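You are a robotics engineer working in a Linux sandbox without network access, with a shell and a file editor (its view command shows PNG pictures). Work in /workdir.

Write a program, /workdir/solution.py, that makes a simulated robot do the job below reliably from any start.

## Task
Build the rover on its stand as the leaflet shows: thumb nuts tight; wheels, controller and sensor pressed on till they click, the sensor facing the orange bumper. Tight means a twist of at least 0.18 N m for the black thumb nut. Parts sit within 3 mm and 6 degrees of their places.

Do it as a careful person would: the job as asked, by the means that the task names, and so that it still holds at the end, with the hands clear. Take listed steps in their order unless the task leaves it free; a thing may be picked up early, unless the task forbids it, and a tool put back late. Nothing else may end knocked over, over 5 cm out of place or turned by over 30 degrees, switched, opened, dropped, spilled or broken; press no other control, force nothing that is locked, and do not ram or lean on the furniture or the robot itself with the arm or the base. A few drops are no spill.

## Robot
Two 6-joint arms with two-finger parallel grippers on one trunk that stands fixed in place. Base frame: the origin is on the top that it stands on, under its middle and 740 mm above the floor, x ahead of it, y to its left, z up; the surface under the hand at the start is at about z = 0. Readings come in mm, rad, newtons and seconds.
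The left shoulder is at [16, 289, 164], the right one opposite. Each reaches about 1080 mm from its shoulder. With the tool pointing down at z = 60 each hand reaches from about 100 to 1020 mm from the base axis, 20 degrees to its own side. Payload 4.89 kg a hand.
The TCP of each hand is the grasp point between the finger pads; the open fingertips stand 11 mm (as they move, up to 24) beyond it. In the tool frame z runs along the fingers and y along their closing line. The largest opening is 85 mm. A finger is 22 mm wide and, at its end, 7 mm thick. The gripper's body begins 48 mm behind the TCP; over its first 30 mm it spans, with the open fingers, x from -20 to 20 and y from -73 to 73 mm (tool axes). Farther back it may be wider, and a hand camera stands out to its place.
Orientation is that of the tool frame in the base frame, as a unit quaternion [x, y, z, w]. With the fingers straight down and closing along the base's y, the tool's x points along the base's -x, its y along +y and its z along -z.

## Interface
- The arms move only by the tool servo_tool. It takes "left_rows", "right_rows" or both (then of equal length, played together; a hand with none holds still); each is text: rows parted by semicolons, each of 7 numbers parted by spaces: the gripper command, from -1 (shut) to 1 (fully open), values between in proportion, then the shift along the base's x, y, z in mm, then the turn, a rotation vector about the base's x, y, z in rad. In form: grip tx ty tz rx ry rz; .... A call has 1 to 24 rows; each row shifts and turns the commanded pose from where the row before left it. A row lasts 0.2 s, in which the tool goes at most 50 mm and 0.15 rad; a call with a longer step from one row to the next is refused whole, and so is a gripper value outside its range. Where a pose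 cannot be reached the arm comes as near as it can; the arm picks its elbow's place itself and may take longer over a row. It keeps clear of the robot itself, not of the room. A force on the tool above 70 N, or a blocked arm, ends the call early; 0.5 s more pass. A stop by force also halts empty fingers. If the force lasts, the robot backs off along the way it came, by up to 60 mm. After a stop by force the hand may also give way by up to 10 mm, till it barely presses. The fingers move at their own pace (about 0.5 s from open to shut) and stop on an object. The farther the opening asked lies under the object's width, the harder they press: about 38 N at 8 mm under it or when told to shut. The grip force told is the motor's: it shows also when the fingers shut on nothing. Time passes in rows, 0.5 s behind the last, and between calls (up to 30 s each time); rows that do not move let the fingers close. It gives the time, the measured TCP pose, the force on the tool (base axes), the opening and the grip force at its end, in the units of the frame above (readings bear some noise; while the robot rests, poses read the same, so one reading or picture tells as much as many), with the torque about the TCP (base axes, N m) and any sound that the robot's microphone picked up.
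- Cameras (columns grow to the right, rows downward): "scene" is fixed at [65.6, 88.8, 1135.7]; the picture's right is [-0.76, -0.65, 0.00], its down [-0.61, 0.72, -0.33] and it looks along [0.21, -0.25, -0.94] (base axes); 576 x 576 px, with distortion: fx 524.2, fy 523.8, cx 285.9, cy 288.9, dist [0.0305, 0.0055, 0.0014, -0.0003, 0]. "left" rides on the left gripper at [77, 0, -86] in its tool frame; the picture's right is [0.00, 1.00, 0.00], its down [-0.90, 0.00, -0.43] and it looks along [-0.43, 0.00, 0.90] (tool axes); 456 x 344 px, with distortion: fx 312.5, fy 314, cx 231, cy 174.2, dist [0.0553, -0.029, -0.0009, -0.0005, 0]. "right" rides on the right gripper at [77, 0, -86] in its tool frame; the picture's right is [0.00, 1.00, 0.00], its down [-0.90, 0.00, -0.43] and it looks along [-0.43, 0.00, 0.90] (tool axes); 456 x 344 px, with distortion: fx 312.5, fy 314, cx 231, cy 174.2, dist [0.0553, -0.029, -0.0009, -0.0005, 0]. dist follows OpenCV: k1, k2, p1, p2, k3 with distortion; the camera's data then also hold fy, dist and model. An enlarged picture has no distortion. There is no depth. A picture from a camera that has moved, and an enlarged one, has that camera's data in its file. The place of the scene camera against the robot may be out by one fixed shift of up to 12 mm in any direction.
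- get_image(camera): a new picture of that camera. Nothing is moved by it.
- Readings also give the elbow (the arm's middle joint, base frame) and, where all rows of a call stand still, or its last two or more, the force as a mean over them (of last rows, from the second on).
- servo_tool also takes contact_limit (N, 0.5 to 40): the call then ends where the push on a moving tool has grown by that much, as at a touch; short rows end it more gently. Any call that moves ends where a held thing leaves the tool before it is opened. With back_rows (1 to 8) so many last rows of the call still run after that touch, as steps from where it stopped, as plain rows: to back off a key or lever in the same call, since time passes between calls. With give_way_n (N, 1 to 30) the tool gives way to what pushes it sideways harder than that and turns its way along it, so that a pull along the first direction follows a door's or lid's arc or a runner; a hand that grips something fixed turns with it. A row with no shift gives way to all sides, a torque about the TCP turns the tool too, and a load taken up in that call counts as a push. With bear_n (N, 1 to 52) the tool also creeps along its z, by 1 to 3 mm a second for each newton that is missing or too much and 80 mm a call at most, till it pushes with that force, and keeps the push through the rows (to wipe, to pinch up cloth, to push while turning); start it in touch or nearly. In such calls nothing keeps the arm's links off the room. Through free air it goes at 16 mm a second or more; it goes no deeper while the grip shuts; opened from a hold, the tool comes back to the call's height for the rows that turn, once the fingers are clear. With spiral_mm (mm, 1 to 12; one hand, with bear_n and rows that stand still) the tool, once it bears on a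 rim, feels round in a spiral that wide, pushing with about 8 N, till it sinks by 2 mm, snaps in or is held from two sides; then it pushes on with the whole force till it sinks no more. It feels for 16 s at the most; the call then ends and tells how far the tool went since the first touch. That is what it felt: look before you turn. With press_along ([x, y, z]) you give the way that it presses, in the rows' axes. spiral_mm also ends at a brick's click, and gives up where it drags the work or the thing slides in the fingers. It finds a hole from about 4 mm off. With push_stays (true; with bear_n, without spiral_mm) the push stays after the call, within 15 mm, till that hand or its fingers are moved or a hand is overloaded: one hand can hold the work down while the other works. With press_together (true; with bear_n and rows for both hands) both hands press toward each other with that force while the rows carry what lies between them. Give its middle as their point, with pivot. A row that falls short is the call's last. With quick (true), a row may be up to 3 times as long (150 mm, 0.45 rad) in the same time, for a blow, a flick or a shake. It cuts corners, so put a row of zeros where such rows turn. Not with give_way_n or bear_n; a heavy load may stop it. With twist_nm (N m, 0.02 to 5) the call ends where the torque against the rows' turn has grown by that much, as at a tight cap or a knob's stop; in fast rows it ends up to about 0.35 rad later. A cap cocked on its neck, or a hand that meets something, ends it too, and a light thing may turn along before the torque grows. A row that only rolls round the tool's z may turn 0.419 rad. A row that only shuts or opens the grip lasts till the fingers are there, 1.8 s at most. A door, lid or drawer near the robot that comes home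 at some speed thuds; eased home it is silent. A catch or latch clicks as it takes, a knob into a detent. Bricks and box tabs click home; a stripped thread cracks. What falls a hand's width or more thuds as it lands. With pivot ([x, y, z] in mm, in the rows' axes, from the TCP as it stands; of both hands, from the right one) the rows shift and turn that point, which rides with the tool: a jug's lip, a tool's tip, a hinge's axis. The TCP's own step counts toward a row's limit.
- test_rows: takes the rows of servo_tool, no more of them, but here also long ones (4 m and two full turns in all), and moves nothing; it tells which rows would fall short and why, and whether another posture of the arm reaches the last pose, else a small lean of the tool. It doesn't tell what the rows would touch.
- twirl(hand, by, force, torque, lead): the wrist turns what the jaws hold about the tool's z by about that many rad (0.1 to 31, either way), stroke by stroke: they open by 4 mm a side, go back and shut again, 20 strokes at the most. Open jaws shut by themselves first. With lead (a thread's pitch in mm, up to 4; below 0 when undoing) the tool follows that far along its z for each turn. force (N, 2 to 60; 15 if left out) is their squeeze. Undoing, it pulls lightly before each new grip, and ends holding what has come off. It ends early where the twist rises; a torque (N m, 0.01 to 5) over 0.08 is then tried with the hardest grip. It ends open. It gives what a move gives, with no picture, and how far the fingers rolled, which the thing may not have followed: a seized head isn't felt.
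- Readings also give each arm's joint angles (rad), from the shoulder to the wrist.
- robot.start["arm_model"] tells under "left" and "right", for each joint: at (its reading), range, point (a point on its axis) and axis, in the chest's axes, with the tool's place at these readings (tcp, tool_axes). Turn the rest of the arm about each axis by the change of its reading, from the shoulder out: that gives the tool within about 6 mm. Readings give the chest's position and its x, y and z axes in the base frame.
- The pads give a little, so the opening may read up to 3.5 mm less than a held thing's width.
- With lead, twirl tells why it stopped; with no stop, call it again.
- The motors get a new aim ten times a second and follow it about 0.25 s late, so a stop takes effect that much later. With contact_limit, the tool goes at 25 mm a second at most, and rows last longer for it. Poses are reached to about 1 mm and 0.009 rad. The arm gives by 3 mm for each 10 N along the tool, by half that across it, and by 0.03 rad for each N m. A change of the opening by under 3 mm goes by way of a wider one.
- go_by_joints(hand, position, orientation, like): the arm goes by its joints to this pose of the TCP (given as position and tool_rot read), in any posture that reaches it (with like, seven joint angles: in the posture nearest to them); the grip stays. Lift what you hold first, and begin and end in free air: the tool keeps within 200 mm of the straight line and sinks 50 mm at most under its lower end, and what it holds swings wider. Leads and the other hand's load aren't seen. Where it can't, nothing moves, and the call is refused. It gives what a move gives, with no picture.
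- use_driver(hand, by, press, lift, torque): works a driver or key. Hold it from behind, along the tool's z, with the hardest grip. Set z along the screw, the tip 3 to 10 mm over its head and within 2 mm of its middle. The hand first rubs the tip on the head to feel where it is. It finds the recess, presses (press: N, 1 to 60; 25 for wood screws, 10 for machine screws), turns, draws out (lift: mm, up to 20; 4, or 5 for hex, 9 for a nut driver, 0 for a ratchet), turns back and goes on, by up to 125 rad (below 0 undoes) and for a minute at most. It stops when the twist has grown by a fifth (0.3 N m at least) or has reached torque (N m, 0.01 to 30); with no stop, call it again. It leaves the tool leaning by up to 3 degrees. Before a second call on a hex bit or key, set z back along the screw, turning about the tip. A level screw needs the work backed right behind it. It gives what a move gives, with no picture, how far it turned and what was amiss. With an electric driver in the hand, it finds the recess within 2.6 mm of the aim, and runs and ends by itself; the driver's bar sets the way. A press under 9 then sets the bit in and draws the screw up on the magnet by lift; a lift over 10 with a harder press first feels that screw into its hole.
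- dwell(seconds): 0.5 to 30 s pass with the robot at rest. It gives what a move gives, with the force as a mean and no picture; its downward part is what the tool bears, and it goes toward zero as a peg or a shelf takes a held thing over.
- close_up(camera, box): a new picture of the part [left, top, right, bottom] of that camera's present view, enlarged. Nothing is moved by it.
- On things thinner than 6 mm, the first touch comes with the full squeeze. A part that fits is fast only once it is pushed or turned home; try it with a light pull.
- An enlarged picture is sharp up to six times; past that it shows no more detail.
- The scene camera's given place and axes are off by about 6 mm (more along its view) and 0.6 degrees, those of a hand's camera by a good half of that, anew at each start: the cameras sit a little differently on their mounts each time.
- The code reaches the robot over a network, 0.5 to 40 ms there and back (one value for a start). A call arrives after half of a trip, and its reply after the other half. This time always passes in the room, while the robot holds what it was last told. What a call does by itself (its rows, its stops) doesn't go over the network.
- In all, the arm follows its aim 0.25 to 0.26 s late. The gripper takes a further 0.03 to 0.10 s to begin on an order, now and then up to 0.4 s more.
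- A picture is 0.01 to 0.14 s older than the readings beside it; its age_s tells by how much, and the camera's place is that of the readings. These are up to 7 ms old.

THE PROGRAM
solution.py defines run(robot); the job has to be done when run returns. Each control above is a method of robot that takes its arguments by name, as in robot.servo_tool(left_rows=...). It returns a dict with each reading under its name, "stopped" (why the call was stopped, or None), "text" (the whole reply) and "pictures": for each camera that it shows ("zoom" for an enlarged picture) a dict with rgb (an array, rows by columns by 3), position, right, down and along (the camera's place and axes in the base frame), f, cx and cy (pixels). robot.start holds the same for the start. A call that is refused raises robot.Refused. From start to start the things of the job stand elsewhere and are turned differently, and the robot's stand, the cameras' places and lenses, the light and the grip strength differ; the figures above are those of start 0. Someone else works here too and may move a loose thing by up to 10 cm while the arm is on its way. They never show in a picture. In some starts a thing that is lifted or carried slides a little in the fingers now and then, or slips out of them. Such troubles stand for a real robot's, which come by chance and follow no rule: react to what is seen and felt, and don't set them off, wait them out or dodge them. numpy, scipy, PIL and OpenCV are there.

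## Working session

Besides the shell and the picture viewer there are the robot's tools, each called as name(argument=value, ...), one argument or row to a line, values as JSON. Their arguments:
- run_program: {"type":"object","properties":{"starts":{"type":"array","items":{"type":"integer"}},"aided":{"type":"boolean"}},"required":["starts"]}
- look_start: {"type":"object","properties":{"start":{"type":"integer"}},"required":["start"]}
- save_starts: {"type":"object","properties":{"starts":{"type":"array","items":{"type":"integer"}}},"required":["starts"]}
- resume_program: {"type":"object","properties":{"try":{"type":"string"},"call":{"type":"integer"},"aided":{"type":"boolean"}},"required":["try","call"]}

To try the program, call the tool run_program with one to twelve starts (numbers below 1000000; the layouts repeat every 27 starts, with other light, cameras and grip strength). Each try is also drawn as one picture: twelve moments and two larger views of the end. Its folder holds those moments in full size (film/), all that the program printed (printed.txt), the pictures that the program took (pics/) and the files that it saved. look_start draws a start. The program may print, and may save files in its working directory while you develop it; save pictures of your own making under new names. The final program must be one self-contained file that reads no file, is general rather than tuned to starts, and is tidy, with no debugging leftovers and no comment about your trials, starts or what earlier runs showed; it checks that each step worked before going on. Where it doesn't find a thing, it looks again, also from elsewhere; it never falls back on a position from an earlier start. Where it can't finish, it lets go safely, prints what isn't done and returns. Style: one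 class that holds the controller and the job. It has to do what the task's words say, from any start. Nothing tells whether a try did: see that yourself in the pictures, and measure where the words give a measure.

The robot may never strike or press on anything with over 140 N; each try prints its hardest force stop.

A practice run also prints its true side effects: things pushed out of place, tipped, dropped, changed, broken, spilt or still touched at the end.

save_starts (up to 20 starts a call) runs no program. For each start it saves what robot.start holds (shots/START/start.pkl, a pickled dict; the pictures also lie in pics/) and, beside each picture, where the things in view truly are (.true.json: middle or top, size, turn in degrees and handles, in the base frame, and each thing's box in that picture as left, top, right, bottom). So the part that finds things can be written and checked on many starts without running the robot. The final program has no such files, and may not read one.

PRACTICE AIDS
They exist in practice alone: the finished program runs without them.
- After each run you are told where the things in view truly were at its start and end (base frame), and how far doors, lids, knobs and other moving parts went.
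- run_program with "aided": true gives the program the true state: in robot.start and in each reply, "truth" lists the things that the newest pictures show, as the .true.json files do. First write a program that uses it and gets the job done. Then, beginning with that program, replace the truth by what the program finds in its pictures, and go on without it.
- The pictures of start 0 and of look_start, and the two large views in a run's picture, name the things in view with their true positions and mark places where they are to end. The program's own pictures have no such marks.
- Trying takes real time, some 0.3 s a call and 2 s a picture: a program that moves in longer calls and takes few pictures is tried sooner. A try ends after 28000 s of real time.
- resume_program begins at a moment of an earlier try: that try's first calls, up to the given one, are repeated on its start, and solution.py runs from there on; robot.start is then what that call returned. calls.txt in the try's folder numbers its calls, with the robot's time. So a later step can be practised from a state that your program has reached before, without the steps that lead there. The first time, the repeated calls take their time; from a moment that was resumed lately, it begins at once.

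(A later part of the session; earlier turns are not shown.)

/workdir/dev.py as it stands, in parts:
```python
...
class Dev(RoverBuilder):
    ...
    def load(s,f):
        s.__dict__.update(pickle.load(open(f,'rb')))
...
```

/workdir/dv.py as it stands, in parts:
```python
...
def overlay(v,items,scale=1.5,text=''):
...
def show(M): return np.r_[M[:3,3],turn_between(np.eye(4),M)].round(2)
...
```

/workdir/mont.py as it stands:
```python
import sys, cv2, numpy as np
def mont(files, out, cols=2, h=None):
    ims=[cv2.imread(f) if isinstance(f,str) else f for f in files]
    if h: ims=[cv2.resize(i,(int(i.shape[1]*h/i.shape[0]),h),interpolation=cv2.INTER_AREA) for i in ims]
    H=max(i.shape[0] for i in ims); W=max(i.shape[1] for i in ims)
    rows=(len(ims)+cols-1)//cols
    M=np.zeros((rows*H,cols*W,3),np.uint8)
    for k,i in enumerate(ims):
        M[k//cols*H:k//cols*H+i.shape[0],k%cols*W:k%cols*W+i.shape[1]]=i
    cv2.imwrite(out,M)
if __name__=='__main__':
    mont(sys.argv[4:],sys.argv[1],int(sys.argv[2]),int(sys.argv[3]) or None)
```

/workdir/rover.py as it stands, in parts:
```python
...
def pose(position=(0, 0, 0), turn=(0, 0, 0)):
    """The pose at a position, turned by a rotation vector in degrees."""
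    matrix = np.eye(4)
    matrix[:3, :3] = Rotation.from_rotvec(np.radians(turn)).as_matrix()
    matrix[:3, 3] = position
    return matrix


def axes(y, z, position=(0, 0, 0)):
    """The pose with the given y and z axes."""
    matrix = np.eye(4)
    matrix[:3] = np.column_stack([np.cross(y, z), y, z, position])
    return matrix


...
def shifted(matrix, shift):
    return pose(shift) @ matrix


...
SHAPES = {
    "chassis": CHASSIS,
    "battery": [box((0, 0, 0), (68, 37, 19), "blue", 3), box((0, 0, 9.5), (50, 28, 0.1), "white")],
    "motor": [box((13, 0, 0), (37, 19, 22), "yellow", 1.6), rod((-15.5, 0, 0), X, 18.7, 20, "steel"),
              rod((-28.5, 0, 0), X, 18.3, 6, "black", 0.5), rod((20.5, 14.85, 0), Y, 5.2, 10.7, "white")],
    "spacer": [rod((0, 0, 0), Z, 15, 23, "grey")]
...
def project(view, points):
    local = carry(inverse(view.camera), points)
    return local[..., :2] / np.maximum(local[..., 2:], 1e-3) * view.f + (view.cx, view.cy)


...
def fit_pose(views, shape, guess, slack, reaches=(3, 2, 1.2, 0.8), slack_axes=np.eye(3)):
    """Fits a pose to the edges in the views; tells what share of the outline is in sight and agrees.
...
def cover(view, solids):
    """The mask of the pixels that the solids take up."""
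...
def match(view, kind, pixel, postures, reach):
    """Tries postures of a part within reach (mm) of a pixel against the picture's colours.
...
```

run_program(
  starts=[1,0,3,5],
)

```text
start 1: the program ran to its end; ended at 430 s after 435 calls; force stops 0; side effects: none; picture: runs/016_start1/film.png
truly, at the start (base frame, mm): yellow gear motor middle [173.0, 81.0, 11.0], turned -3.0 degrees; yellow gear motor middle [211.0, 140.0, 11.0], turned 164.0 degrees; yellow gear motor middle [262.0, -163.0, 11.0], turned 9.0 degrees; yellow gear motor middle [245.0, -278.0, 11.0], turned -147.0 degrees; blue battery pack middle [330.0, 139.0, 10.0], turned 89.0 degrees; wooden deck middle [508.0, -318.0, 26.0], turned -123.0 degrees; white spacer middle [394.0, 168.0, 12.0], turned -91.0 degrees; white spacer middle [179.0, -248.0, 12.0], turned -116.0 degrees; white spacer middle [97.0, 227.0, 12.0], turned -120.0 degrees; white spacer middle [312.0, 305.0, 12.0], turned -150.0 degrees; rover wheel middle [210.0, 227.0, 34.0], turned 8.0 degrees; rover wheel middle [202.0, 286.0, 34.0], turned -172.0 degrees; rover wheel middle [299.0, -387.0, 34.0], turned -29.0 degrees; rover wheel middle [270.0, -440.0, 34.0], turned 151.0 degrees; black thumb nut middle [324.0, -213.0, 9.0], turned -93.0 degrees; black thumb nut middle [162.0, -19.0, 9.0], turned 10.0 degrees
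truly, at the end (base frame, mm): yellow gear motor middle [254.0, -106.0, 55.0], turned 0.0 degrees; wooden deck middle [301.0, -50.0, 93.0], turned -90.0 degrees; white spacer middle [210.0, -84.0, 56.0], turned -99.0 degrees; white spacer middle [211.0, -16.0, 56.0], turned -119.0 degrees; rover wheel middle [210.0, 227.0, 34.0], turned 8.0 degrees; rover wheel middle [202.0, 286.0, 34.0], turned -172.0 degrees; rover wheel middle [299.0, -387.0, 34.0], turned -29.0 degrees; rover wheel middle [270.0, -440.0, 34.0], turned 151.0 degrees; black thumb nut middle [324.0, -213.0, 9.0], turned -93.0 degrees; black thumb nut middle [162.0, -19.0, 9.0], turned 10.0 degrees; black thumb nut middle [176.0, -133.0, 9.0], turned 122.0 degrees; green controller middle [449.0, 53.0, 9.0], turned 18.0 degrees; distance sensor middle [332.0, 76.0, 14.0], turned -114.0 degrees; rover base middle [295.0, -50.0, 59.0], turned -90.0 degrees; wheel rest middle [206.0, 258.0, 6.0], turned -82.0 degrees; leaflet middle [632.0, 30.0, 133.0], turned -93.0 degrees

start 0: the program ran to its end; ended at 545 s after 496 calls; force stops 0; side effects: none; picture: runs/016_start0/film.png
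truly, at the start (base frame, mm): yellow gear motor middle [240.0, 36.0, 11.0], turned 24.0 degrees; yellow gear motor middle [128.0, 111.0, 11.0], turned -149.0 degrees; yellow gear motor middle [218.0, -186.0, 11.0], turned -9.0 degrees; yellow gear motor middle [328.0, -260.0, 11.0], turned -166.0 degrees; blue battery pack middle [439.0, 60.0, 10.0], turned -171.0 degrees; wooden deck middle [397.0, -385.0, 26.0], turned -77.0 degrees; white spacer middle [402.0, 179.0, 12.0], turned -129.0 degrees; white spacer middle [224.0, 206.0, 12.0], turned 14.0 degrees; white spacer middle [479.0, 172.0, 12.0], turned -176.0 degrees; white spacer middle [344.0, 394.0, 12.0], turned 92.0 degrees; rover wheel middle [119.0, 230.0, 34.0], turned 3.0 degrees; rover wheel middle [165.0, -316.0, 34.0], turned 14.0 degrees; rover wheel middle [179.0, -374.0, 34.0], turned -166.0 degrees; black thumb nut middle [170.0, -64.0, 9.0], turned 168.0 degrees; black thumb nut middle [243.0, -446.0, 9.0], turned 146.0 degrees; black thumb nut middle [430.0, -194.0, 9.0], turned -100.0 degrees
truly, at the end (base frame, mm): yellow gear motor middle [345.0, -4.0, 58.0], turned -179.0 degrees; yellow gear motor middle [254.0, -105.0, 55.0], turned 0.0 degrees; yellow gear motor middle [345.0, -100.0, 64.0], turned 178.0 degrees; yellow gear motor middle [255.0, 6.0, 55.0], turned 0.0 degrees; blue battery pack middle [301.0, -49.0, 54.0], turned 90.0 degrees; wooden deck middle [397.0, -385.0, 26.0], turned -77.0 degrees; white spacer middle [402.0, 179.0, 12.0], turned -129.0 degrees; white spacer middle [224.0, 206.0, 12.0], turned 14.0 degrees; white spacer middle [479.0, 172.0, 12.0], turned -176.0 degrees; white spacer middle [344.0, 394.0, 12.0], turned 92.0 degrees; black thumb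 nut middle [170.0, -64.0, 9.0], turned 168.0 degrees; black thumb nut middle [430.0, -194.0, 9.0], turned -100.0 degrees; black thumb nut middle [375.0, -205.0, 9.0], turned 174.0 degrees; green controller middle [295.0, 237.0, 9.0], turned -123.0 degrees; distance sensor middle [245.0, 119.0, 14.0], turned -81.0 degrees; rover base middle [296.0, -50.0, 59.0], turned -90.0 degrees

start 3: the program ran to its end; ended at 412 s after 462 calls; force stops 0; side effects: none; picture: runs/016_start3/film.png
truly, at the start (base frame, mm): yellow gear motor middle [159.0, 37.0, 11.0], turned -36.0 degrees; yellow gear motor middle [271.0, 44.0, 11.0], turned -151.0 degrees; yellow gear motor middle [128.0, -126.0, 11.0], turned 31.0 degrees; yellow gear motor middle [357.0, -147.0, 11.0], turned -156.0 degrees; blue battery pack middle [403.0, 290.0, 10.0], turned -30.0 degrees; wooden deck middle [422.0, -356.0, 26.0], turned 15.0 degrees; white spacer middle [260.0, 391.0, 12.0], turned 70.0 degrees; white spacer middle [182.0, 232.0, 12.0], turned 94.0 degrees; white spacer middle [378.0, 95.0, 12.0], turned -137.0 degrees; white spacer middle [415.0, 151.0, 12.0], turned 60.0 degrees; rover wheel middle [315.0, 145.0, 34.0], turned -4.0 degrees; rover wheel middle [319.0, 205.0, 34.0], turned 176.0 degrees; rover wheel middle [277.0, -325.0, 34.0], turned -22.0 degrees; rover wheel middle [254.0, -381.0, 34.0], turned 158.0 degrees; black thumb nut middle [108.0, -222.0, 9.0], turned 24.0 degrees; black thumb nut middle [483.0, -179.0, 9.0], turned -103.0 degrees
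truly, at the end (base frame, mm): yellow gear motor middle [255.0, 6.0, 55.0], turned 0.0 degrees; yellow gear motor middle [200.0, 122.0, 11.0], turned -122.0 degrees; yellow gear motor middle [546.0, -260.0, 11.0], turned -180.0 degrees; wooden deck middle [422.0, -356.0, 26.0], turned 15.0 degrees; white spacer middle [260.0, 391.0, 12.0], turned 70.0 degrees; white spacer middle [182.0, 232.0, 12.0], turned 94.0 degrees; white spacer middle [378.0, 95.0, 12.0], turned -137.0 degrees; white spacer middle [415.0, 151.0, 12.0], turned 60.0 degrees; rover wheel middle [315.0, 145.0, 34.0], turned -4.0 degrees; rover wheel middle [319.0, 205.0, 34.0], turned 176.0 degrees; rover wheel middle [277.0, -325.0, 34.0], turned -22.0 degrees; rover wheel middle [254.0, -381.0, 34.0], turned 158.0 degrees; black thumb nut middle [483.0, -179.0, 9.0], turned -103.0 degrees; black thumb nut middle [442.0, -129.0, 9.0], turned 37.0 degrees; green controller middle [193.0, 347.0, 9.0], turned -44.0 degrees; distance sensor middle [69.0, 72.0, 14.0], turned -79.0 degrees

start 5: the program ran to its end; ended at 463 s after 472 calls; force stops 0; side effects: none; picture: runs/016_start5/film.png
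truly, at the start (base frame, mm): yellow gear motor middle [312.0, 82.0, 11.0], turned -32.0 degrees; yellow gear motor middle [220.0, 125.0, 11.0], turned -147.0 degrees; yellow gear motor middle [126.0, -72.0, 11.0], turned -4.0 degrees; yellow gear motor middle [360.0, -272.0, 11.0], turned -175.0 degrees; blue battery pack middle [111.0, 147.0, 10.0], turned 17.0 degrees; wooden deck middle [400.0, -424.0, 26.0], turned 76.0 degrees; white spacer middle [392.0, 272.0, 12.0], turned -81.0 degrees; white spacer middle [418.0, -219.0, 12.0], turned -172.0 degrees; white spacer middle [307.0, -172.0, 12.0], turned -77.0 degrees; white spacer middle [412.0, -22.0, 12.0], turned 146.0 degrees; rover wheel middle [181.0, 238.0, 34.0], turned 8.0 degrees; rover wheel middle [172.0, 298.0, 34.0], turned -172.0 degrees; rover wheel middle [217.0, -333.0, 34.0], turned 6.0 degrees; rover wheel middle [223.0, -393.0, 34.0], turned -174.0 degrees; black thumb nut middle [387.0, 59.0, 9.0], turned 175.0 degrees; black thumb nut middle [359.0, 163.0, 9.0], turned -163.0 degrees
truly, at the end (base frame, mm): yellow gear motor middle [255.0, -105.0, 55.0], turned 1.0 degrees; yellow gear motor middle [346.0, -105.0, 55.0], turned 180.0 degrees; wooden deck middle [301.0, -50.0, 93.0], turned -90.0 degrees; rover wheel middle [181.0, 238.0, 34.0], turned 8.0 degrees; rover wheel middle [217.0, -333.0, 34.0], turned 6.0 degrees; rover wheel middle [223.0, -393.0, 34.0], turned -174.0 degrees; black thumb nut middle [387.0, 59.0, 9.0], turned 175.0 degrees; black thumb nut middle [359.0, 163.0, 9.0], turned -163.0 degrees; black thumb nut middle [184.0, 25.0, 9.0], turned -110.0 degrees; green controller middle [270.0, 382.0, 9.0], turned 2.0 degrees; distance sensor middle [404.0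, 369.0, 14.0], turned -150.0 degrees; rover base middle [296.0, -50.0, 59.0], turned -90.0 degrees; small stock bin middle [350.0, 480.0, 35.0], turned -90.0 degrees; leaflet middle [617.0, -82.0, 133.0], turned -85.0 degrees; wheel rest middle [220.0, -365.0, 6.0], turned -84.0 degrees; wheel rest middle [176.0, 270.0, 6.0], turned -82.0 degrees
```

```bash
cd /workdir; grep -v '^$' runs/016_start0/printed.txt | cut -c1-200 | sed -n 28,200p
```

```text
[88]   found nut [ 429.1 -195.4    9. ] 0.85
[93]   found nut [ 242.8 -446.3    9. ] 0.89
[96] SAVED survey call 110
[96] PLAN battery right cost 0.4 from [439.  59.   9.] lean 1 0 roll 60 -39 tcp [-0.   0.  16.5] w 37 51 45
[100]   sight o1 a0.90 s1.00 [-1.3   0.07 -0.03] [ 0.03 -0.01  0.07]
[113]   grip o2 a0.96 s0.87 [ 0.24 -0.    0.07] [ 0.01 -0.15  0.04]
[113]   chassis o3 a1.00 s0.35 [-0.33  0.16 -0.01] [-0.   -0.   -0.03]
   #139 stop: stopped in row 5 (right hand): the force on the tool changed by as much as was asked; the commanded pose now l
[123]    in gap 0.6 [ 0.9  0.9 26.9] F [-1.1, -0.1, 1.1] T [0.03, -0.05, 0.01] o 36.7 37.4
[126]   seat o4 a0.96 s1.00 [0.55 0.6  0.63] [ 0.18  0.45 -0.14]
[126] DONE battery
[126] SAVED step0 call 143
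[126] PLAN motor right cost 0.7 from [ 220. -181.   11.] lean 0 0 roll -36 -36 tcp [-17.    0.   17.7] w 18.7 32.7 26.7
[130]   sight o5 a0.84 s1.00 [-1.77 -0.4  -0.04] [ 0.   -0.02  0.36]
   #162 stop: stopped in row 8 (right hand): the held thing left the tool; the commanded pose is now the measured one
[144] SEARCH motor [254.34 -99.28  75.29]
[148]   found motor [ 260.6 -124.7   11.1] 0.78
[148] PLAN motor right cost 1.2 from [131. 106.  11.] lean 0 0 roll 142 -36 tcp [-17.    0.   17.7] w 18.7 32.7 26.7
[154]   sight o6 a0.88 s1.00 [-1.43  0.28 -0.03] [-0.    0.   -0.01]
[167]   grip o7 a0.92 s0.94 [ 0.48 -0.15  0.05] [0.   0.06 0.19]
[167]   chassis o8 a0.84 s0.42 [-0.07  0.85  0.01] [ 0.    0.   -0.07]
   #191 stop: stopped in row 7 (right hand): the force on the tool changed by as much as was asked; the commanded pose now l
[175]    in gap 0.4 [-28.  -49.6  28.5] F [0.5, -4.4, 1.4] T [-0.06, 0.04, 0.06] o 19.1 37.6
[179]   seat o9 a0.88 s1.00 [ 0.13  0.16 -0.17] [-0.15 -0.78  0.31]
[179] DONE front left motor
[179] PLAN motor right cost 1.1 from [ 325. -255.   11.] lean 0 0 roll 7 133 tcp [-17.    0.  -17.7] w 18.7 32.7 26.7
[182]   sight o10 a0.83 s1.00 [ 0.15  0.22 -0.05] [-0.02  0.05  0.03]
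[195]   grip o11 a0.87 s0.58 [-0.75 -0.46  2.15] [-0.08  4.54  0.8 ]
[195]   chassis o12 a0.71 s0.43 [ 0.58  0.51 -0.01] [-0.    0.   -0.02]
   #219 stop: stopped in row 5 (right hand): the force on the tool changed by as much as was asked; the commanded pose now l
[203]    in gap 10.8 [-25.7  50.1  40.4] F [1.0, 0.3, -0.9] T [0.0, -0.01, -0.02] o 18.4 36.9
   #220 stop: stopped in row 1 (right hand): it sank and bears again, or is held from two sides; the commanded pose is now t
[213]    spiral gap -1.9 [-25.8  50.9  27.7] F [1.4, -0.9, 0.6] T [0.0, 0.0, 0.0] o 18.4 37.0
[217]   seat o13 a0.83 s1.00 [-0.78 -0.79  0.01] [0.46 1.73 0.18]
[217] DONE front right motor
[217] PLAN motor right cost 10.7 from [ 261. -125.   11.] lean 35 36 roll -22 132 tcp [-29.9  -7.6 -20.9] w 18.7 24.7 22.7
[226]   sight o14 a0.64 s0.96 [-0.26  0.32 -0.03] [-0.03 -0.    0.88]
[246]   grip o15 a0.68 s0.92 [-1.16 -0.28  2.29] [ 0.03 -0.33  0.04]
[246]   chassis o16 a0.73 s0.28 [0.41 0.65 0.01] [-0. -0. -0.]
[256]    in gap 0.3 [ 16.2 -43.   34.4] F [-3.2, -6.3, 9.9] T [-0.27, -0.22, -0.28] o 18.6 38.2
[260]   seat o17 a0.58 s1.00 [ 0.08  0.64 -0.79] [-2.63 -0.93 -2.18]
[260] DONE rear left motor
[260] PLAN motor right cost 6.4 from [243.  30.  11.] lean 25 25 roll -34 138 tcp [-23.7  -8.5  23.3] w 18.7 24.7 22.7
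[267]   sight o18 a0.83 s0.99 [-1.99  0.38 -0.04] [-0.01 -0.03 -0.5 ]
[284]   grip o19 a0.82 s0.82 [-0.07  0.17  0.07] [ 0.02 -0.01  0.18]
[284]   chassis o20 a0.73 s0.25 [0.33 0.45 0.  ] [-0.    0.   -0.12]
[294]    in gap -0.2 [23.6 43.3 34.1] F [-1.9, 3.6, 6.6] T [0.06, -0.23, 0.24] o 18.1 37.9
[298]   seat o21 a0.53 s1.00 [-0.64  1.02  0.21] [ 0.08 -2.34  1.91]
[299] SEARCH motor [344.94   0.34  54.71]
[318]   locate motor o22 [342.76  -0.35  50.38  92.48 -23.07 -11.71] up [ 0.11  0.99 -0.09] a0.31 s0.95
[318]   found motor [342.8  -0.3  50.4] 0.31
[333]   locate motor o25 [ 375.75 -206.03    8.46 -107.91   57.47   65.96] up [-0.92 -0.17 -0.36] a0.29 s0.72
[333]   found motor [ 375.8 -206.     8.5] 0.29
[354]   locate motor o28 [ 351.81 -107.72   67.14   -0.3  -129.35    6.53] up [ 0.77 -0.08 -0.63] a0.30 s0.61
[354]   found motor [ 351.8 -107.7   67.1] 0.3
[378]   locate motor o31 [360.18 -85.89  50.71 109.91 110.08 -16.97] up [-0.43  0.13 -0.89] a0.19 s0.29
[378]   found motor [360.2 -85.9  50.7] 0.09
[431] SEARCH motor None
[446]   locate motor o34 [ 340.33  -10.79   80.82 -102.98   28.4   -38.59] up [ 0.2  -0.95 -0.24] a0.27 s0.96
[446]   found motor [340.3 -10.8  80.8] 0.27
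[477]   locate motor o37 [357.96 -99.11  45.4   65.85  63.03  20.26] up [-0.51  0.86 -0.01] a0.38 s0.32
[477]   found motor [358.  -99.1  45.4] 0.2
[500]   locate motor o40 [ 344.44 -107.98   63.34   -1.09  -83.46   -1.82] up [0.99 0.01 0.11] a0.34 s0.63
[500]   found motor [ 344.4 -108.    63.3] 0.34
[523]   locate motor o43 [ 194.4   -51.89   84.31 -118.26 -119.36  -28.04] up [ 0.34  0.11 -0.93] a0.34 s0.56
[523]   found motor [194.4 -51.9  84.3] 0.32
[545] FAILED rear right motor
cpu 79.649579102
```

```bash
cd /workdir && grep -v '^$' runs/016_start3/printed.txt | cut -c1-200 | sed -n 28,200p
```

```text
[89]   found deck [ 420.8 -356.3    2. ] 0.9
[95] SAVED survey call 109
[97] PLAN battery left cost 0.7 from [403. 289.   9.] lean 0 0 roll 60 48 tcp [-0.   0.  16.5] w 37 51 45
[102]   sight o1 a0.78 s1.00 [-0.01 -0.16 -0.05] [ 0.02 -0.01  0.06]
[114]   grip o2 a0.87 s0.94 [ 0.38 -0.25  0.12] [-0.01 -0.03  0.21]
[114]   chassis o3 a0.96 s0.41 [ 0.02 -0.15 -0.01] [ 0.   -0.   -0.01]
[120]    in gap 0.6 [-0.5  0.9 26.9] F [-1.0, 2.0, 8.6] T [0.05, 0.06, 0.0] o 36.9 26.8
[124]   seat o4 a0.94 s1.00 [-0.16 -0.24  0.55] [-0.34  0.5   0.17]
[124] DONE battery
[124] SAVED step0 call 137
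[124] PLAN motor left cost 0.9 from [ 126. -122.   11.] lean 0 0 roll 98 54 tcp [-17.    0.   17.7] w 18.7 32.7 26.7
[127]   sight o5 a0.77 s1.00 [-1.14 -1.51 -0.08] [ 0.01 -0.01  0.24]
[138]   grip o6 a0.88 s0.93 [ 0.15 -0.43  0.15] [-0.    0.09  0.03]
[138]   chassis o7 a0.89 s0.50 [-0.    0.02  0.  ] [ 0. -0. -0.]
[147]    in gap 0.5 [-28.5 -49.3  28.8] F [0.4, 0.6, 6.1] T [-0.01, 0.09, 0.03] o 18.9 26.3
[151]   seat o8 a0.94 s1.00 [ 0.3   0.28 -0.03] [-0.18  0.52  0.43]
[151] DONE front left motor
[151] PLAN motor left cost 0.7 from [156.  32.  11.] lean 0 0 roll 20 47 tcp [-17.    0.  -17.7] w 18.7 32.7 26.7
[154]   sight o9 a0.90 s1.00 [ 0.03 -0.42 -0.06] [-0.   -0.    0.06]
[167]   grip o10 a0.91 s0.91 [ 0.59 -0.3   0.14] [0.02 0.2  0.14]
[167]   chassis o11 a0.84 s0.51 [ 0.07 -0.22  0.  ] [-0.    0.    0.05]
[173]    in gap 0.4 [-27.8  51.4  29.2] F [-0.7, 1.2, 7.9] T [0.04, 0.14, -0.04] o 18.7 26.9
[177]   seat o12 a0.90 s1.00 [ 0.3  -0.05 -0.01] [-0.18  0.26  0.32]
[177] DONE front right motor
   test: right hand would fall short: row 17, 18, 19, 20, 21, 22, 23, 24 (row 17: the arm would meet the other arm; short by 34.0 mm and 0.122 rad; no clear posture reaches the last pose from here; it
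   test: right hand would fall short: row 18, 19, 20, 21, 22, 23, 24 (row 18: the arm would meet the other arm; short by 29.0 mm and 0.07 rad; no clear posture reaches the last pose from here; it does
   test: right hand would fall short: row 17, 18, 19, 20, 21, 22, 23, 24 (row 17: the arm would meet the other arm; short by 34.0 mm and 0.122 rad; no clear posture reaches the last pose from here; it
   test: right hand would fall short: row 18, 19, 20, 21, 22, 23, 24 (row 18: the arm would meet the other arm; short by 29.0 mm and 0.07 rad; no clear posture reaches the last pose from here; it does
[182] PLAN motor left cost 26.1 from [274.  39.  11.] lean 30 30 roll -26 61 tcp [ 0.   8.  13.9] w 63 77 71
[189]   sight o13 a0.87 s1.00 [-0.24 -0.05 -0.08] [-0.    0.02  0.15]
[202]   grip o14 a0.97 s0.92 [-1.01 -0.36  1.61] [0.01 1.14 0.08]
[211] PLAN motor right cost 25.0 from [ 356. -142.   11.] lean 0 0 roll 0 -4 tcp [-17.    0.   21.7] w 18.7 32.7 26.7
[217]   sight o15 a0.80 s1.00 [-1.33  0.16 -0.04] [-0.02  0.04 -0.3 ]
[231]   grip o16 a0.85 s0.46 [-0.19 -0.13 -0.01] [-0.01  0.01  0.41]
   #249 stop: stopped in row 5 (right hand): the force on the tool changed by as much as was asked; the commanded pose now l
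   test: left hand would fall short: row 21, 22, 23, 24 (row 21: the arm would meet the robot's body; short by 47.0 mm and 0.0 rad; no clear posture reaches the last pose from here; it does with the t
   test: left hand would fall short: row 21, 22, 23, 24 (row 21: the arm would meet the robot's body; short by 47.0 mm and 0.0 rad; no clear posture reaches the last pose from here; it does with the t
[239] PLAN motor right cost 22.5 from [205. 120.  11.] lean 0 0 roll 30 -1 tcp [-17.    0.   17.7] w 18.7 32.7 26.7
[245]   sight o17 a0.82 s1.00 [-1.54 -0.05 -0.04] [-0.04  0.   -0.63]
[258]   grip o18 a0.95 s0.62 [-2.71  0.2   2.26] [ 0.04 -5.58 -0.2 ]
   #277 stop: stopped in row 5 (right hand): the force on the tool changed by as much as was asked; the commanded pose now l
[262] PLAN motor right cost 22.5 from [205. 120.  11.] lean 0 0 roll -1 -1 tcp [-17.    0.   17.7] w 18.7 32.7 26.7
[265]   sight o19 a0.93 s1.00 [-2.64 -1.26 -0.04] [-0.04  0.03  2.44]
[272]   grip o20 a0.88 s0.54 [-0.19  0.36  0.  ] [-0.01  0.   -0.19]
   #293 stop: stopped in row 5 (right hand): the force on the tool changed by as much as was asked; the commanded pose now l
[277] PLAN motor right cost 22.5 from [205. 120.  11.] lean 0 0 roll -1 -1 tcp [-17.    0.   17.7] w 18.7 32.7 26.7
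[279]   sight o21 a0.87 s1.00 [-0.02 -0.99 -0.03] [-0.04  0.03  0.57]
[288]   grip o22 a0.90 s0.43 [-0.13  0.21 -0.  ] [ 0.01 -0.02 -0.08]
   #312 stop: stopped in row 5 (right hand): the force on the tool changed by as much as was asked; the commanded pose now l
[292] PLAN motor right cost 22.5 from [205. 120.  11.] lean 0 0 roll -1 -1 tcp [-17.    0.   17.7] w 18.7 32.7 26.7
[295]   sight o23 a0.87 s1.00 [ 1.73 -0.92 -0.04] [-0.04  0.03 -0.66]
[307]   grip o24 a0.89 s0.64 [-0.42  0.16  0.02] [-0.01 -0.03  0.03]
   #337 stop: stopped in row 5 (right hand): the force on the tool changed by as much as was asked; the commanded pose now l
[312] PLAN motor right cost 22.5 from [205. 120.  11.] lean 0 0 roll -1 -1 tcp [-17.    0.   17.7] w 18.7 32.7 26.7
[315]   sight o25 a0.86 s1.00 [-0.3   0.3  -0.04] [-0.05  0.02 -0.05]
[327]   grip o26 a0.87 s0.44 [-0.14  0.19 -0.  ] [0.   0.03 0.07]
   #362 stop: stopped in row 5 (right hand): the force on the tool changed by as much as was asked; the commanded pose now l
[332] PLAN motor right cost 22.5 from [205. 120.  11.] lean 0 0 roll -1 -1 tcp [-17.    0.   17.7] w 18.7 32.7 26.7
[334]   sight o27 a0.86 s1.00 [-0.34 -0.79 -0.03] [-0.03  0.02 -0.34]
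[343]   grip o28 a0.95 s0.62 [-2.25  0.17  2.67] [-0.01 -5.4   0.1 ]
   #381 stop: stopped in row 5 (right hand): the force on the tool changed by as much as was asked; the commanded pose now l
[348] PLAN motor right cost 22.5 from [205. 120.  11.] lean 0 0 roll -1 -1 tcp [-17.    0.   17.7] w 18.7 32.7 26.7
[350]   sight o29 a0.83 s1.00 [-0.72 -0.96 -0.03] [-0.03  0.02  0.81]
[357]   grip o30 a0.95 s0.62 [-2.36  0.16  2.44] [-0.02 -5.36  0.11]
   #397 stop: stopped in row 5 (right hand): the force on the tool changed by as much as was asked; the commanded pose now l
[362] PLAN motor right cost 22.5 from [205. 120.  11.] lean 0 0 roll -1 -1 tcp [-17.    0.   17.7] w 18.7 32.7 26.7
[364]   sight o31 a0.84 s1.00 [-0.38 -2.24 -0.03] [-0.03  0.03  2.17]
[372]   grip o32 a0.88 s0.55 [-0.44  0.37 -0.  ] [-0.    0.07 -0.11]
   #416 stop: stopped in row 5 (right hand): the force on the tool changed by as much as was asked; the commanded pose now l
[378] PLAN motor right cost 22.5 from [205. 120.  11.] lean 0 0 roll -1 -1 tcp [-17.    0.   17.7] w 18.7 32.7 26.7
[380]   sight o33 a0.89 s1.00 [ 0.14 -0.44 -0.04] [-0.04  0.02 -0.1 ]
[392]   grip o34 a0.89 s0.55 [-0.17  0.36  0.02] [-0.01  0.02 -0.14]
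   #441 stop: stopped in row 5 (right hand): the force on the tool changed by as much as was asked; the commanded pose now l
[397] PLAN motor right cost 22.5 from [205. 120.  11.] lean 0 0 roll -1 -1 tcp [-17.    0.   17.7] w 18.7 32.7 26.7
[400]   sight o35 a0.88 s1.00 [-0.08 -0.34 -0.04] [-0.05  0.03 -0.29]
[408]   grip o36 a0.96 s0.58 [-2.22  0.21  2.7 ] [ 0.03 -5.09 -0.11]
   #460 stop: stopped in row 5 (right hand): the force on the tool changed by as much as was asked; the commanded pose now l
[412] FAILED rear left motor
cpu 29.085423961
```

```bash
cd /workdir && grep -v '^$' runs/016_start1/printed.txt | grep -v "stop: stopped in row . (.* hand): the force on" | cut -c1-170 | sed -n '/SAVED survey/,$p'; echo ======;  grep -v '^$' runs/016_start5/printed.txt | grep -v "stop: stopped in row . (.* hand): the force on"| cut -c1-170 | sed -n '/SAVED survey/,$p' | grep -v "chassis o\|sight o"
```

```text
[112] SAVED survey call 123
[112] PLAN battery right cost 1.8 from [329. 140.   9.] lean 0 0 roll -52 -40 tcp [-0.   0.  16.5] w 37 43 45
[117]   sight o1 a0.96 s1.00 [ 0.1   0.72 -0.04] [-0.01 -0.01 -0.12]
[128]   grip o2 a0.99 s0.87 [0.14 0.14 0.06] [ 0.01 -0.02 -0.02]
[128]   chassis o3 a0.94 s0.40 [-0.15  0.31 -0.01] [-0.   -0.   -0.01]
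[137]    in gap 0.0 [-0.4 -1.3 26.2] F [0.0, -1.9, 6.1] T [-0.02, 0.15, 0.03] o 36.8 29.0
[141]   seat o4 a0.98 s1.00 [-0.58 -0.36 -0.72] [ 0.04 -0.42 -0.15]
[141] DONE battery
[141] SAVED step0 call 156
[141] PLAN motor right cost 1.1 from [209. 135.  11.] lean 0 0 roll 101 -36 tcp [-17.    0.   17.7] w 18.7 32.7 26.7
[147]   sight o5 a0.93 s1.00 [ 0.75  0.88 -0.02] [ 0.01 -0.   -0.07]
[161]   grip o6 a0.96 s0.89 [0.42 0.14 0.06] [-0.02  0.07  0.18]
[161]   chassis o7 a0.89 s0.44 [-0.46  0.18 -0.01] [-0.   -0.   -0.16]
[167]    in gap -0.4 [-28.8 -52.1  28. ] F [-1.4, -1.7, 8.9] T [-0.08, 0.14, 0.02] o 18.6 28.1
[171]   seat o8 a0.87 s1.00 [-0.39 -0.5  -0.51] [ 0.01 -0.67 -0.08]
[171] DONE front left motor
[171] PLAN motor right cost 0.8 from [171.  75.  11.] lean 0 0 roll -63 -47 tcp [-17.    0.  -17.7] w 18.7 32.7 26.7
[174]   sight o9 a0.88 s1.00 [-0.04  1.01 -0.05] [ 0.01 -0.01 -0.38]
[188]   grip o10 a0.90 s0.95 [-0.16  0.08  0.03] [-0.04  0.14  0.21]
[188]   chassis o11 a0.85 s0.51 [-0.45 -0.04 -0.  ] [-0.   -0.   -0.11]
[196]    in gap -0.2 [-27.9  48.8  28.8] F [-0.2, -0.6, 5.6] T [-0.08, 0.08, 0.02] o 18.9 28.6
[200]   seat o12 a0.86 s1.00 [-0.24 -0.46 -0.63] [-0.05 -0.54  0.03]
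[200] DONE front right motor
[200] PLAN motor right cost 2.4 from [ 241. -273.   11.] lean 15 15 roll 23 -27 tcp [-12.4   0.  -17.1] w 18.7 32.7 26.7
[203]   sight o13 a0.85 s1.00 [ 0.55  0.64 -0.04] [-0.01  0.01 -0.15]
[215]   grip o14 a0.84 s0.56 [-0.25  0.2  -0.02] [-0.05  0.18  0.23]
[215]   chassis o15 a0.88 s0.49 [-0.42 -0.11 -0.  ] [ 0.   -0.    0.01]
[221]    in gap -0.1 [ 33.5 -50.5  27.7] F [0.7, -0.3, 0.9] T [-0.02, 0.0, -0.01] o 19.0 28.7
[224]   seat o16 a0.86 s1.00 [-0.29  0.65 -0.01] [-0.22  0.74  0.05]
[224] DONE rear left motor
[224] PLAN motor right cost 3.1 from [ 260. -157.   11.] lean 0 0 roll -110 49 tcp [ 0.   0.  20.1] w 63 77 71
[229]   sight o17 a0.96 s1.00 [ 0.14  0.73 -0.06] [-0.02 -0.01  0.35]
[243]   grip o18 a0.96 s0.82 [-0.27  0.11  0.02] [-0.01 -0.1  -0.03]
[243]   chassis o19 a0.83 s0.42 [-0.19 -0.65 -0.  ] [-0.   -0.    0.14]
[253]    in gap -0.0 [46.6 48.6 31. ] F [1.5, -0.7, 4.9] T [-0.01, -0.06, 0.02] o 62.7 28.0
[256]   seat o20 a0.78 s1.00 [ 0.29 -0.64 -0.16] [ 0.12  0.15 -0.55]
[256] DONE rear right motor
[256] SAVED step1 call 281
[266] PLAN spacer left cost 2.3 from [393. 168.  12.] lean 0 0 roll -3 29 tcp [-0.   0.  25.8] w 15 29 23
[271]   sight o21 a0.99 s1.00 [-0.1  -0.52 -0.02] [-0.04 -0.07 -7.44]
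[286]   grip o22 a0.93 s0.72 [-0.57 -0.31  0.99] [-0.08 -1.49 -0.  ]
[286]   chassis o23 a0.81 s0.51 [-0.49 -0.47 -0.  ] [ 0. -0.  0.]
[295]    in gap -0.3 [-88.7 -32.7  38. ] F [-0.7, 2.2, 8.5] T [0.04, -0.06, -0.01] o 14.1 27.4
[299]   seat o24 a0.91 s0.68 [-0.76  0.77 -0.43] [ 0.07 -0.17  0.  ]
[299] DONE front left spacer
[299] PLAN spacer left cost 2.2 from [311. 305.  11.] lean 0 0 roll -6 85 tcp [-0.  -0.  25.8] w 15 29 23
[309]   sight o25 a0.96 s1.00 [-0.27 -0.56 -0.02] [-0.04 -0.08  6.53]
[319]   grip o26 a0.86 s0.74 [-0.24 -0.41  0.08] [ 0.01 -0.53 -0.  ]
[319]   chassis o27 a0.74 s0.51 [-0.34 -0.04 -0.01] [ 0.   -0.   -0.18]
[328]    in gap 0.2 [-89.5  33.6  36.7] F [0.3, 0.6, 7.8] T [0.05, -0.04, 0.02] o 14.4 29.3
[332]   seat o28 a0.98 s0.72 [-0.01 -0.69 -0.42] [ 0.13 -0.12  0.  ]
[332] DONE front right spacer
[332] PLAN spacer left cost 2.3 from [ 96. 227.  12.] lean 15 15 roll -42 68 tcp [ 0.  -4.6 17.2] w 15 29 23
[338]   sight o29 a0.96 s1.00 [ 0.06 -0.02 -0.02] [-0.09  0.03  6.62]
[354]   grip o30 a0.97 s0.59 [ 0.21 -0.41  0.11] [-0.01 -0.58 -0.02]
[354]   chassis o31 a0.68 s0.46 [-0.38 -0.48 -0.  ] [-0.    0.   -0.15]
[361]    in gap 0.3 [ 94.2 -31.3  28. ] F [-1.9, 1.7, 9.2] T [0.02, 0.05, -0.03] o 13.8 28.1
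[365]   seat o32 a0.99 s0.75 [ 0.42 -0.31 -0.64] [ 1.13 -2.26  0.  ]
[365] DONE rear left spacer
[371] PLAN spacer right cost 2.4 from [ 178. -248.   12.] lean 15 15 roll 25 -59 tcp [ 3.3  3.3 17.2] w 15 29 23
[376]   sight o33 a0.96 s1.00 [ 0.08  0.22 -0.02] [ 0.08 -0.02 -2.11]
[390]   grip o34 a0.99 s0.65 [0.08 0.12 0.09] [-0.04 -0.63 -0.11]
[390]   chassis o35 a0.78 s0.56 [-0.15  0.13  0.  ] [ 0.   -0.   -0.17]
[397]    in gap 0.1 [93.4 31.  28.1] F [0.4, -0.7, 8.1] T [-0.08, -0.01, 0.04] o 14.4 28.8
[402]   seat o36 a0.95 s0.96 [ 0.17  0.14 -0.12] [-0.35 -0.33  0.  ]
[402] DONE rear right spacer
[402] SAVED step2 call 402
[402] PLAN deck right cost 0.1 from [ 507. -317.    2.] lean 0 0 roll -30 -42 tcp [-27.    0.   35.6] w 22 36 30
[405]   sight o37 a0.90 s1.00 [-0.27  0.51 -0.01] [-0.04  0.09 -0.05]
[417]   grip o38 a0.93 s0.47 [-0.06  0.15 -0.09] [ 0.05  0.09 -0.03]
[417]   chassis o39 a0.78 s0.17 [-0.41  0.35 -0.  ] [-0.   -0.    0.05]
[426]    in gap 0.1 [-26.3  -1.   59.7] F [-1.6, -1.0, 8.3] T [-0.16, 0.12, 0.0] o 22.0 29.4
[430]   seat o40 a0.88 s0.98 [ 0.93 -0.29 -0.22] [-0.05  0.02 -0.4 ]
[430] DONE deck
[430] SAVED step3 call 435
cpu 42.322544813
======
[100] SAVED survey call 117
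[104] PLAN battery left cost 0.6 from [112. 147.   9.] lean 1 0 roll -22 48 tcp [-0.   0.  16.5] w 37 51 45
[124] SEARCH battery [111.91 146.71   9.32]
[126]   found battery [117.2 201.6   9.3] 0.68
[126] PLAN battery left cost 2.2 from [117. 202.   9.] lean 15 15 roll -22 43 tcp [ 5.3  0.  19.8] w 37 51 45
[143]   grip o3 a0.87 s0.84 [ 0.01 -0.26  0.01] [ 0.01 -0.24 -0.3 ]
[150]    in gap 0.2 [ 4.1 -0.6 30.1] F [-0.5, 1.5, 6.1] T [0.14, 0.14, 0.04] o 36.7 40.7
[154]   seat o5 a0.99 s1.00 [ 0.1  -1.15  0.68] [-0.65  0.44 -0.01]
[154] DONE battery
[154] SAVED step0 call 173
[154] PLAN motor left cost 1.0 from [224. 120.  11.] lean 0 0 roll -106 54 tcp [-17.    0.   17.7] w 18.7 32.7 26.7
[176]   grip o7 a0.96 s0.92 [ 0.21 -0.33  0.12] [0.03 0.26 0.11]
[182]    in gap -0.0 [-30.  -48.9  29.2] F [-0.9, -2.2, 4.2] T [-0.05, 0.1, 0.04] o 18.6 40.5
[186]   seat o9 a0.96 s1.00 [-0.21  1.41 -0.27] [0.03 0.31 0.51]
[186] DONE front left motor
[186] PLAN motor left cost 0.7 from [310.  77.  11.] lean 0 0 roll 3 47 tcp [-17.    0.  -17.7] w 18.7 32.7 26.7
[199]   grip o11 a0.95 s0.93 [ 0.18 -0.29  0.11] [0.01 0.15 0.27]
[209]    in gap -0.2 [-29.4  49.8  28.6] F [-1.3, 2.1, 8.0] T [0.07, 0.17, 0.0] o 18.8 40.5
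[213]   seat o13 a0.94 s1.00 [ 0.46 -1.05 -0.5 ] [ 0.1  -0.45 -0.01]
[213] DONE front right motor
[218] PLAN motor right cost 1.0 from [ 359. -268.   11.] lean 0 0 roll 1 -31 tcp [-17.    0.  -17.7] w 18.7 32.7 26.7
[233]   grip o15 a0.83 s0.55 [-0.33 -0.34 -0.  ] [0.   0.08 0.39]
[243]    in gap 0.1 [ 29.  -48.4  28.8] F [-2.1, -0.6, 8.5] T [-0.04, -0.03, 0.0] o 18.8 39.3
[247]   seat o17 a0.89 s1.00 [0.23 0.98 0.12] [-0.39 -2.07 -0.17]
[247] DONE rear left motor
[247] PLAN motor right cost 1.0 from [127. -66.  11.] lean 0 0 roll 121 -42 tcp [-17.    0.   17.7] w 18.7 32.7 26.7
[270]   grip o19 a0.92 s0.65 [-2.54 -0.22  1.97] [ 0.02 -4.84  0.28]
[276]    in gap -1.4 [27.5 52.5 30.6] F [-0.3, 0.2, 4.3] T [-0.03, -0.25, 0.0] o 19.0 41.1
[280]   seat o21 a0.88 s1.00 [-1.34  0.33  0.11] [0.22 0.78 0.11]
[280] DONE rear right motor
[280] SAVED step1 call 299
[280] PLAN spacer right cost 2.1 from [ 418. -221.   12.] lean 0 0 roll 4 -75 tcp [-0.   0.  25.8] w 15 29 23
[305]   grip o23 a0.93 s0.81 [-0.96 -0.11  2.79] [-0.1 -0.5 -0. ]
[315]    in gap -1.1 [-90.9 -31.2  39. ] F [2.3, -2.3, 8.7] T [-0.02, -0.02, 0.03] o 14.7 40.9
[319]   seat o25 a0.96 s0.67 [-1.19  1.16 -0.34] [-0.05 -0.15  0.  ]
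[319] DONE front left spacer
[319] PLAN spacer right cost 2.0 from [ 308. -171.   11.] lean 0 0 roll -1 -21 tcp [-0.  -0.  25.8] w 15 29 23
[340]   grip o27 a0.87 s0.80 [ 0.21 -0.02  0.11] [-0.03 -0.62 -0.  ]
[351]    in gap 0.5 [-88.4  35.8  37.4] F [-0.4, -1.2, 8.6] T [-0.01, 0.01, 0.01] o 14.8 40.8
[355]   seat o29 a0.97 s0.82 [ 0.38  0.43 -0.32] [ 0.22 -0.53 -0.  ]
[355] DONE front right spacer
[361] PLAN spacer left cost 0.6 from [393. 271.  12.] lean 0 0 roll -2 74 tcp [-0.   0.  17.8] w 15 29 23
[378]   grip o31 a0.88 s0.65 [ 0.07 -0.19  0.11] [-0.02 -0.44 -0.  ]
[387]    in gap 0.0 [ 87.5 -34.1  29.7] F [-1.6, -0.6, 6.9] T [0.01, 0.06, 0.01] o 14.3 39.5
[391]   seat o33 a0.97 s0.90 [ 0.3   0.07 -0.19] [ 0.39 -0.69 -0.  ]
[391] DONE rear left spacer
[391] PLAN spacer left cost 3.5 from [413. -22.  12.] lean 15 15 roll 30 8 tcp [ 5.6 -0.  21. ] w 15 29 23
[414]   grip o35 a0.92 s0.67 [ 0.55 -0.27  0.13] [-0.01 -0.73 -0.02]
   #439 stop: stopped in row 13 (left hand): the force on the tool changed by as much as was asked; the commanded pose now l
[425]    in gap 0.8 [94.5 31.9 33.9] F [-0.8, -0.3, 1.7] T [0.0, 0.03, 0.01] o 14.1 38.7
[429]   seat o37 a0.93 s0.78 [ 1.2   0.26 -0.38] [-1.2  -2.49 -0.  ]
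[429] DONE rear right spacer
[429] SAVED step2 call 443
[433] PLAN deck right cost 0.5 from [ 400. -425.    2.] lean 0 0 roll -81 48 tcp [-27.    0.   35.6] w 22 36 30
[454]   grip o39 a0.90 s0.47 [ 0.22 -0.59  0.08] [ 0.15 -0.14  0.11]
[460]    in gap -0.1 [-26.7   1.2  59.7] F [-0.6, -1.0, 1.8] T [0.0, 0.14, 0.01] o 22.0 40.9
[463]   seat o41 a0.78 s0.93 [ 0.48 -0.48  0.2 ] [-0.14 -0.47 -0.31]
[463] DONE deck
[463] SAVED step3 call 472
cpu 47.336561159
```

```bash
cd /workdir/runs/016_start0 && python3 /workdir/mont.py /workdir/tmp/m.jpg 3 344 o013.jpg o015.jpg o017.jpg o019.jpg o021.jpg o022.jpg o028.jpg o031.jpg o040.jpg
```

```text
(no output)
```

View /workdir/tmp/m.jpg

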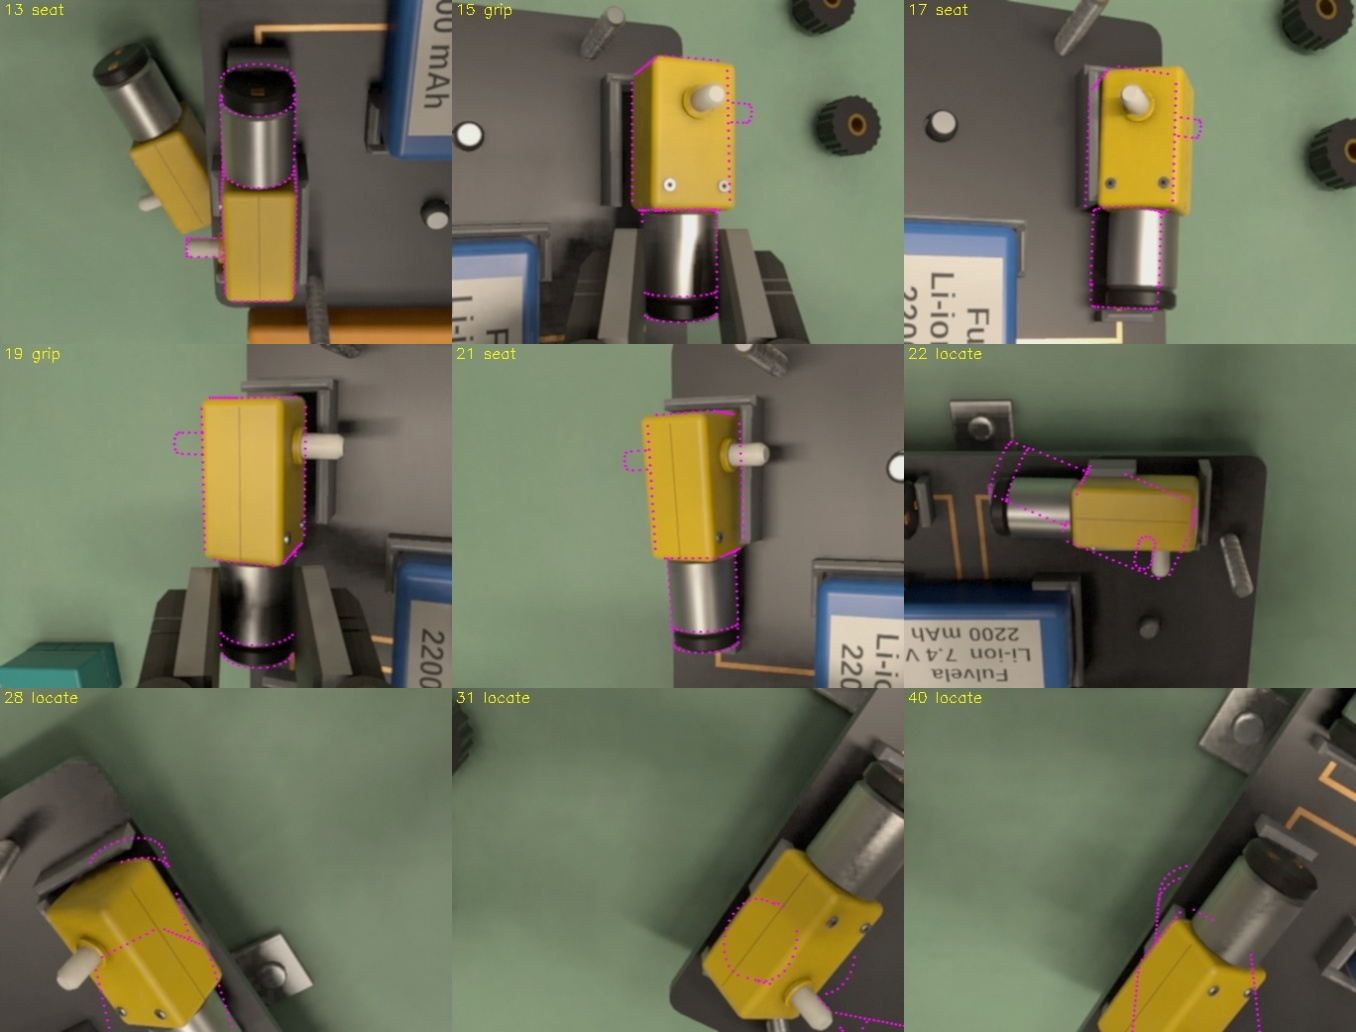

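```bash
cd /workdir && cat > t9.py <<'E'
from dv import *
import time,sys
ims=[]
for n in (22,28):
    views,kind,fit=pickle.load(open(f'runs/016_start0/loc{n}.pkl','rb'))
    truth_={22:axes(-Y,Z,(345.5,0.5,55))@pose(turn=(0,0,0)),28:axes(Z,-Y,(345,-100,60))}[n]
    T=truth_
    if n==22: T=axes(-Y,-Z,(345.5,0.5,55))
    print(show(T),T[:3,0])
    f=fit_pose(views,SHAPES[kind],T,(4,4,4,8,8,8),(5,3,2,1.5,1,0.8)); print(show(f.pose),f[1:])
    for v in views:
        ims.append(overlay(v,[(SHAPES[kind],f.pose)],1))
        m=match(v,kind,project(v,f.pose[:3,3]),[shifted(f.pose,-f.pose[:3,3]*(1,1,0)),shifted(fit.pose,-fit.pose[:3,3]*(1,1,0))],8); print([(round(a.evidence),round(a.share,2)) for a in m], cover(v,v.blockers).mean())
cv2.imwrite('tmp/m.jpg',np.vstack([np.hstack(ims[:3]),np.hstack(ims[3:])]))
E
python3 t9.py
```

```text
[345.5   0.5  55.  180.    0.    0. ] [1. 0. 0.]
[344.4    1.1   57.01 170.32   0.48  10.94] (np.float64(0.882466281310212), 1.0)
[(0, np.float64(0.0)), (0, np.float64(0.0))] 0.5860698215278831
[(0, np.float64(0.0)), (0, np.float64(0.0))] 0.6337908893270641
[(0, np.float64(0.0)), (3, np.float64(0.01))] 0.6331968249153143
[ 345. -100.   60.   90.    0.    0.] [1. 0. 0.]
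[ 344.08 -103.68   59.1    57.74   -2.91   -1.1 ] (np.float64(0.8548387096774194), 0.6088379705400983)
[(0, np.float64(0.0)), (0, np.float64(0.0))] 0.36817457909904444
[(0, np.float64(0.0)), (9, np.float64(0.02))] 0.29330982355023005
[(9, np.float64(0.02)), (0, np.float64(0.0))] 0.446192931897467
```

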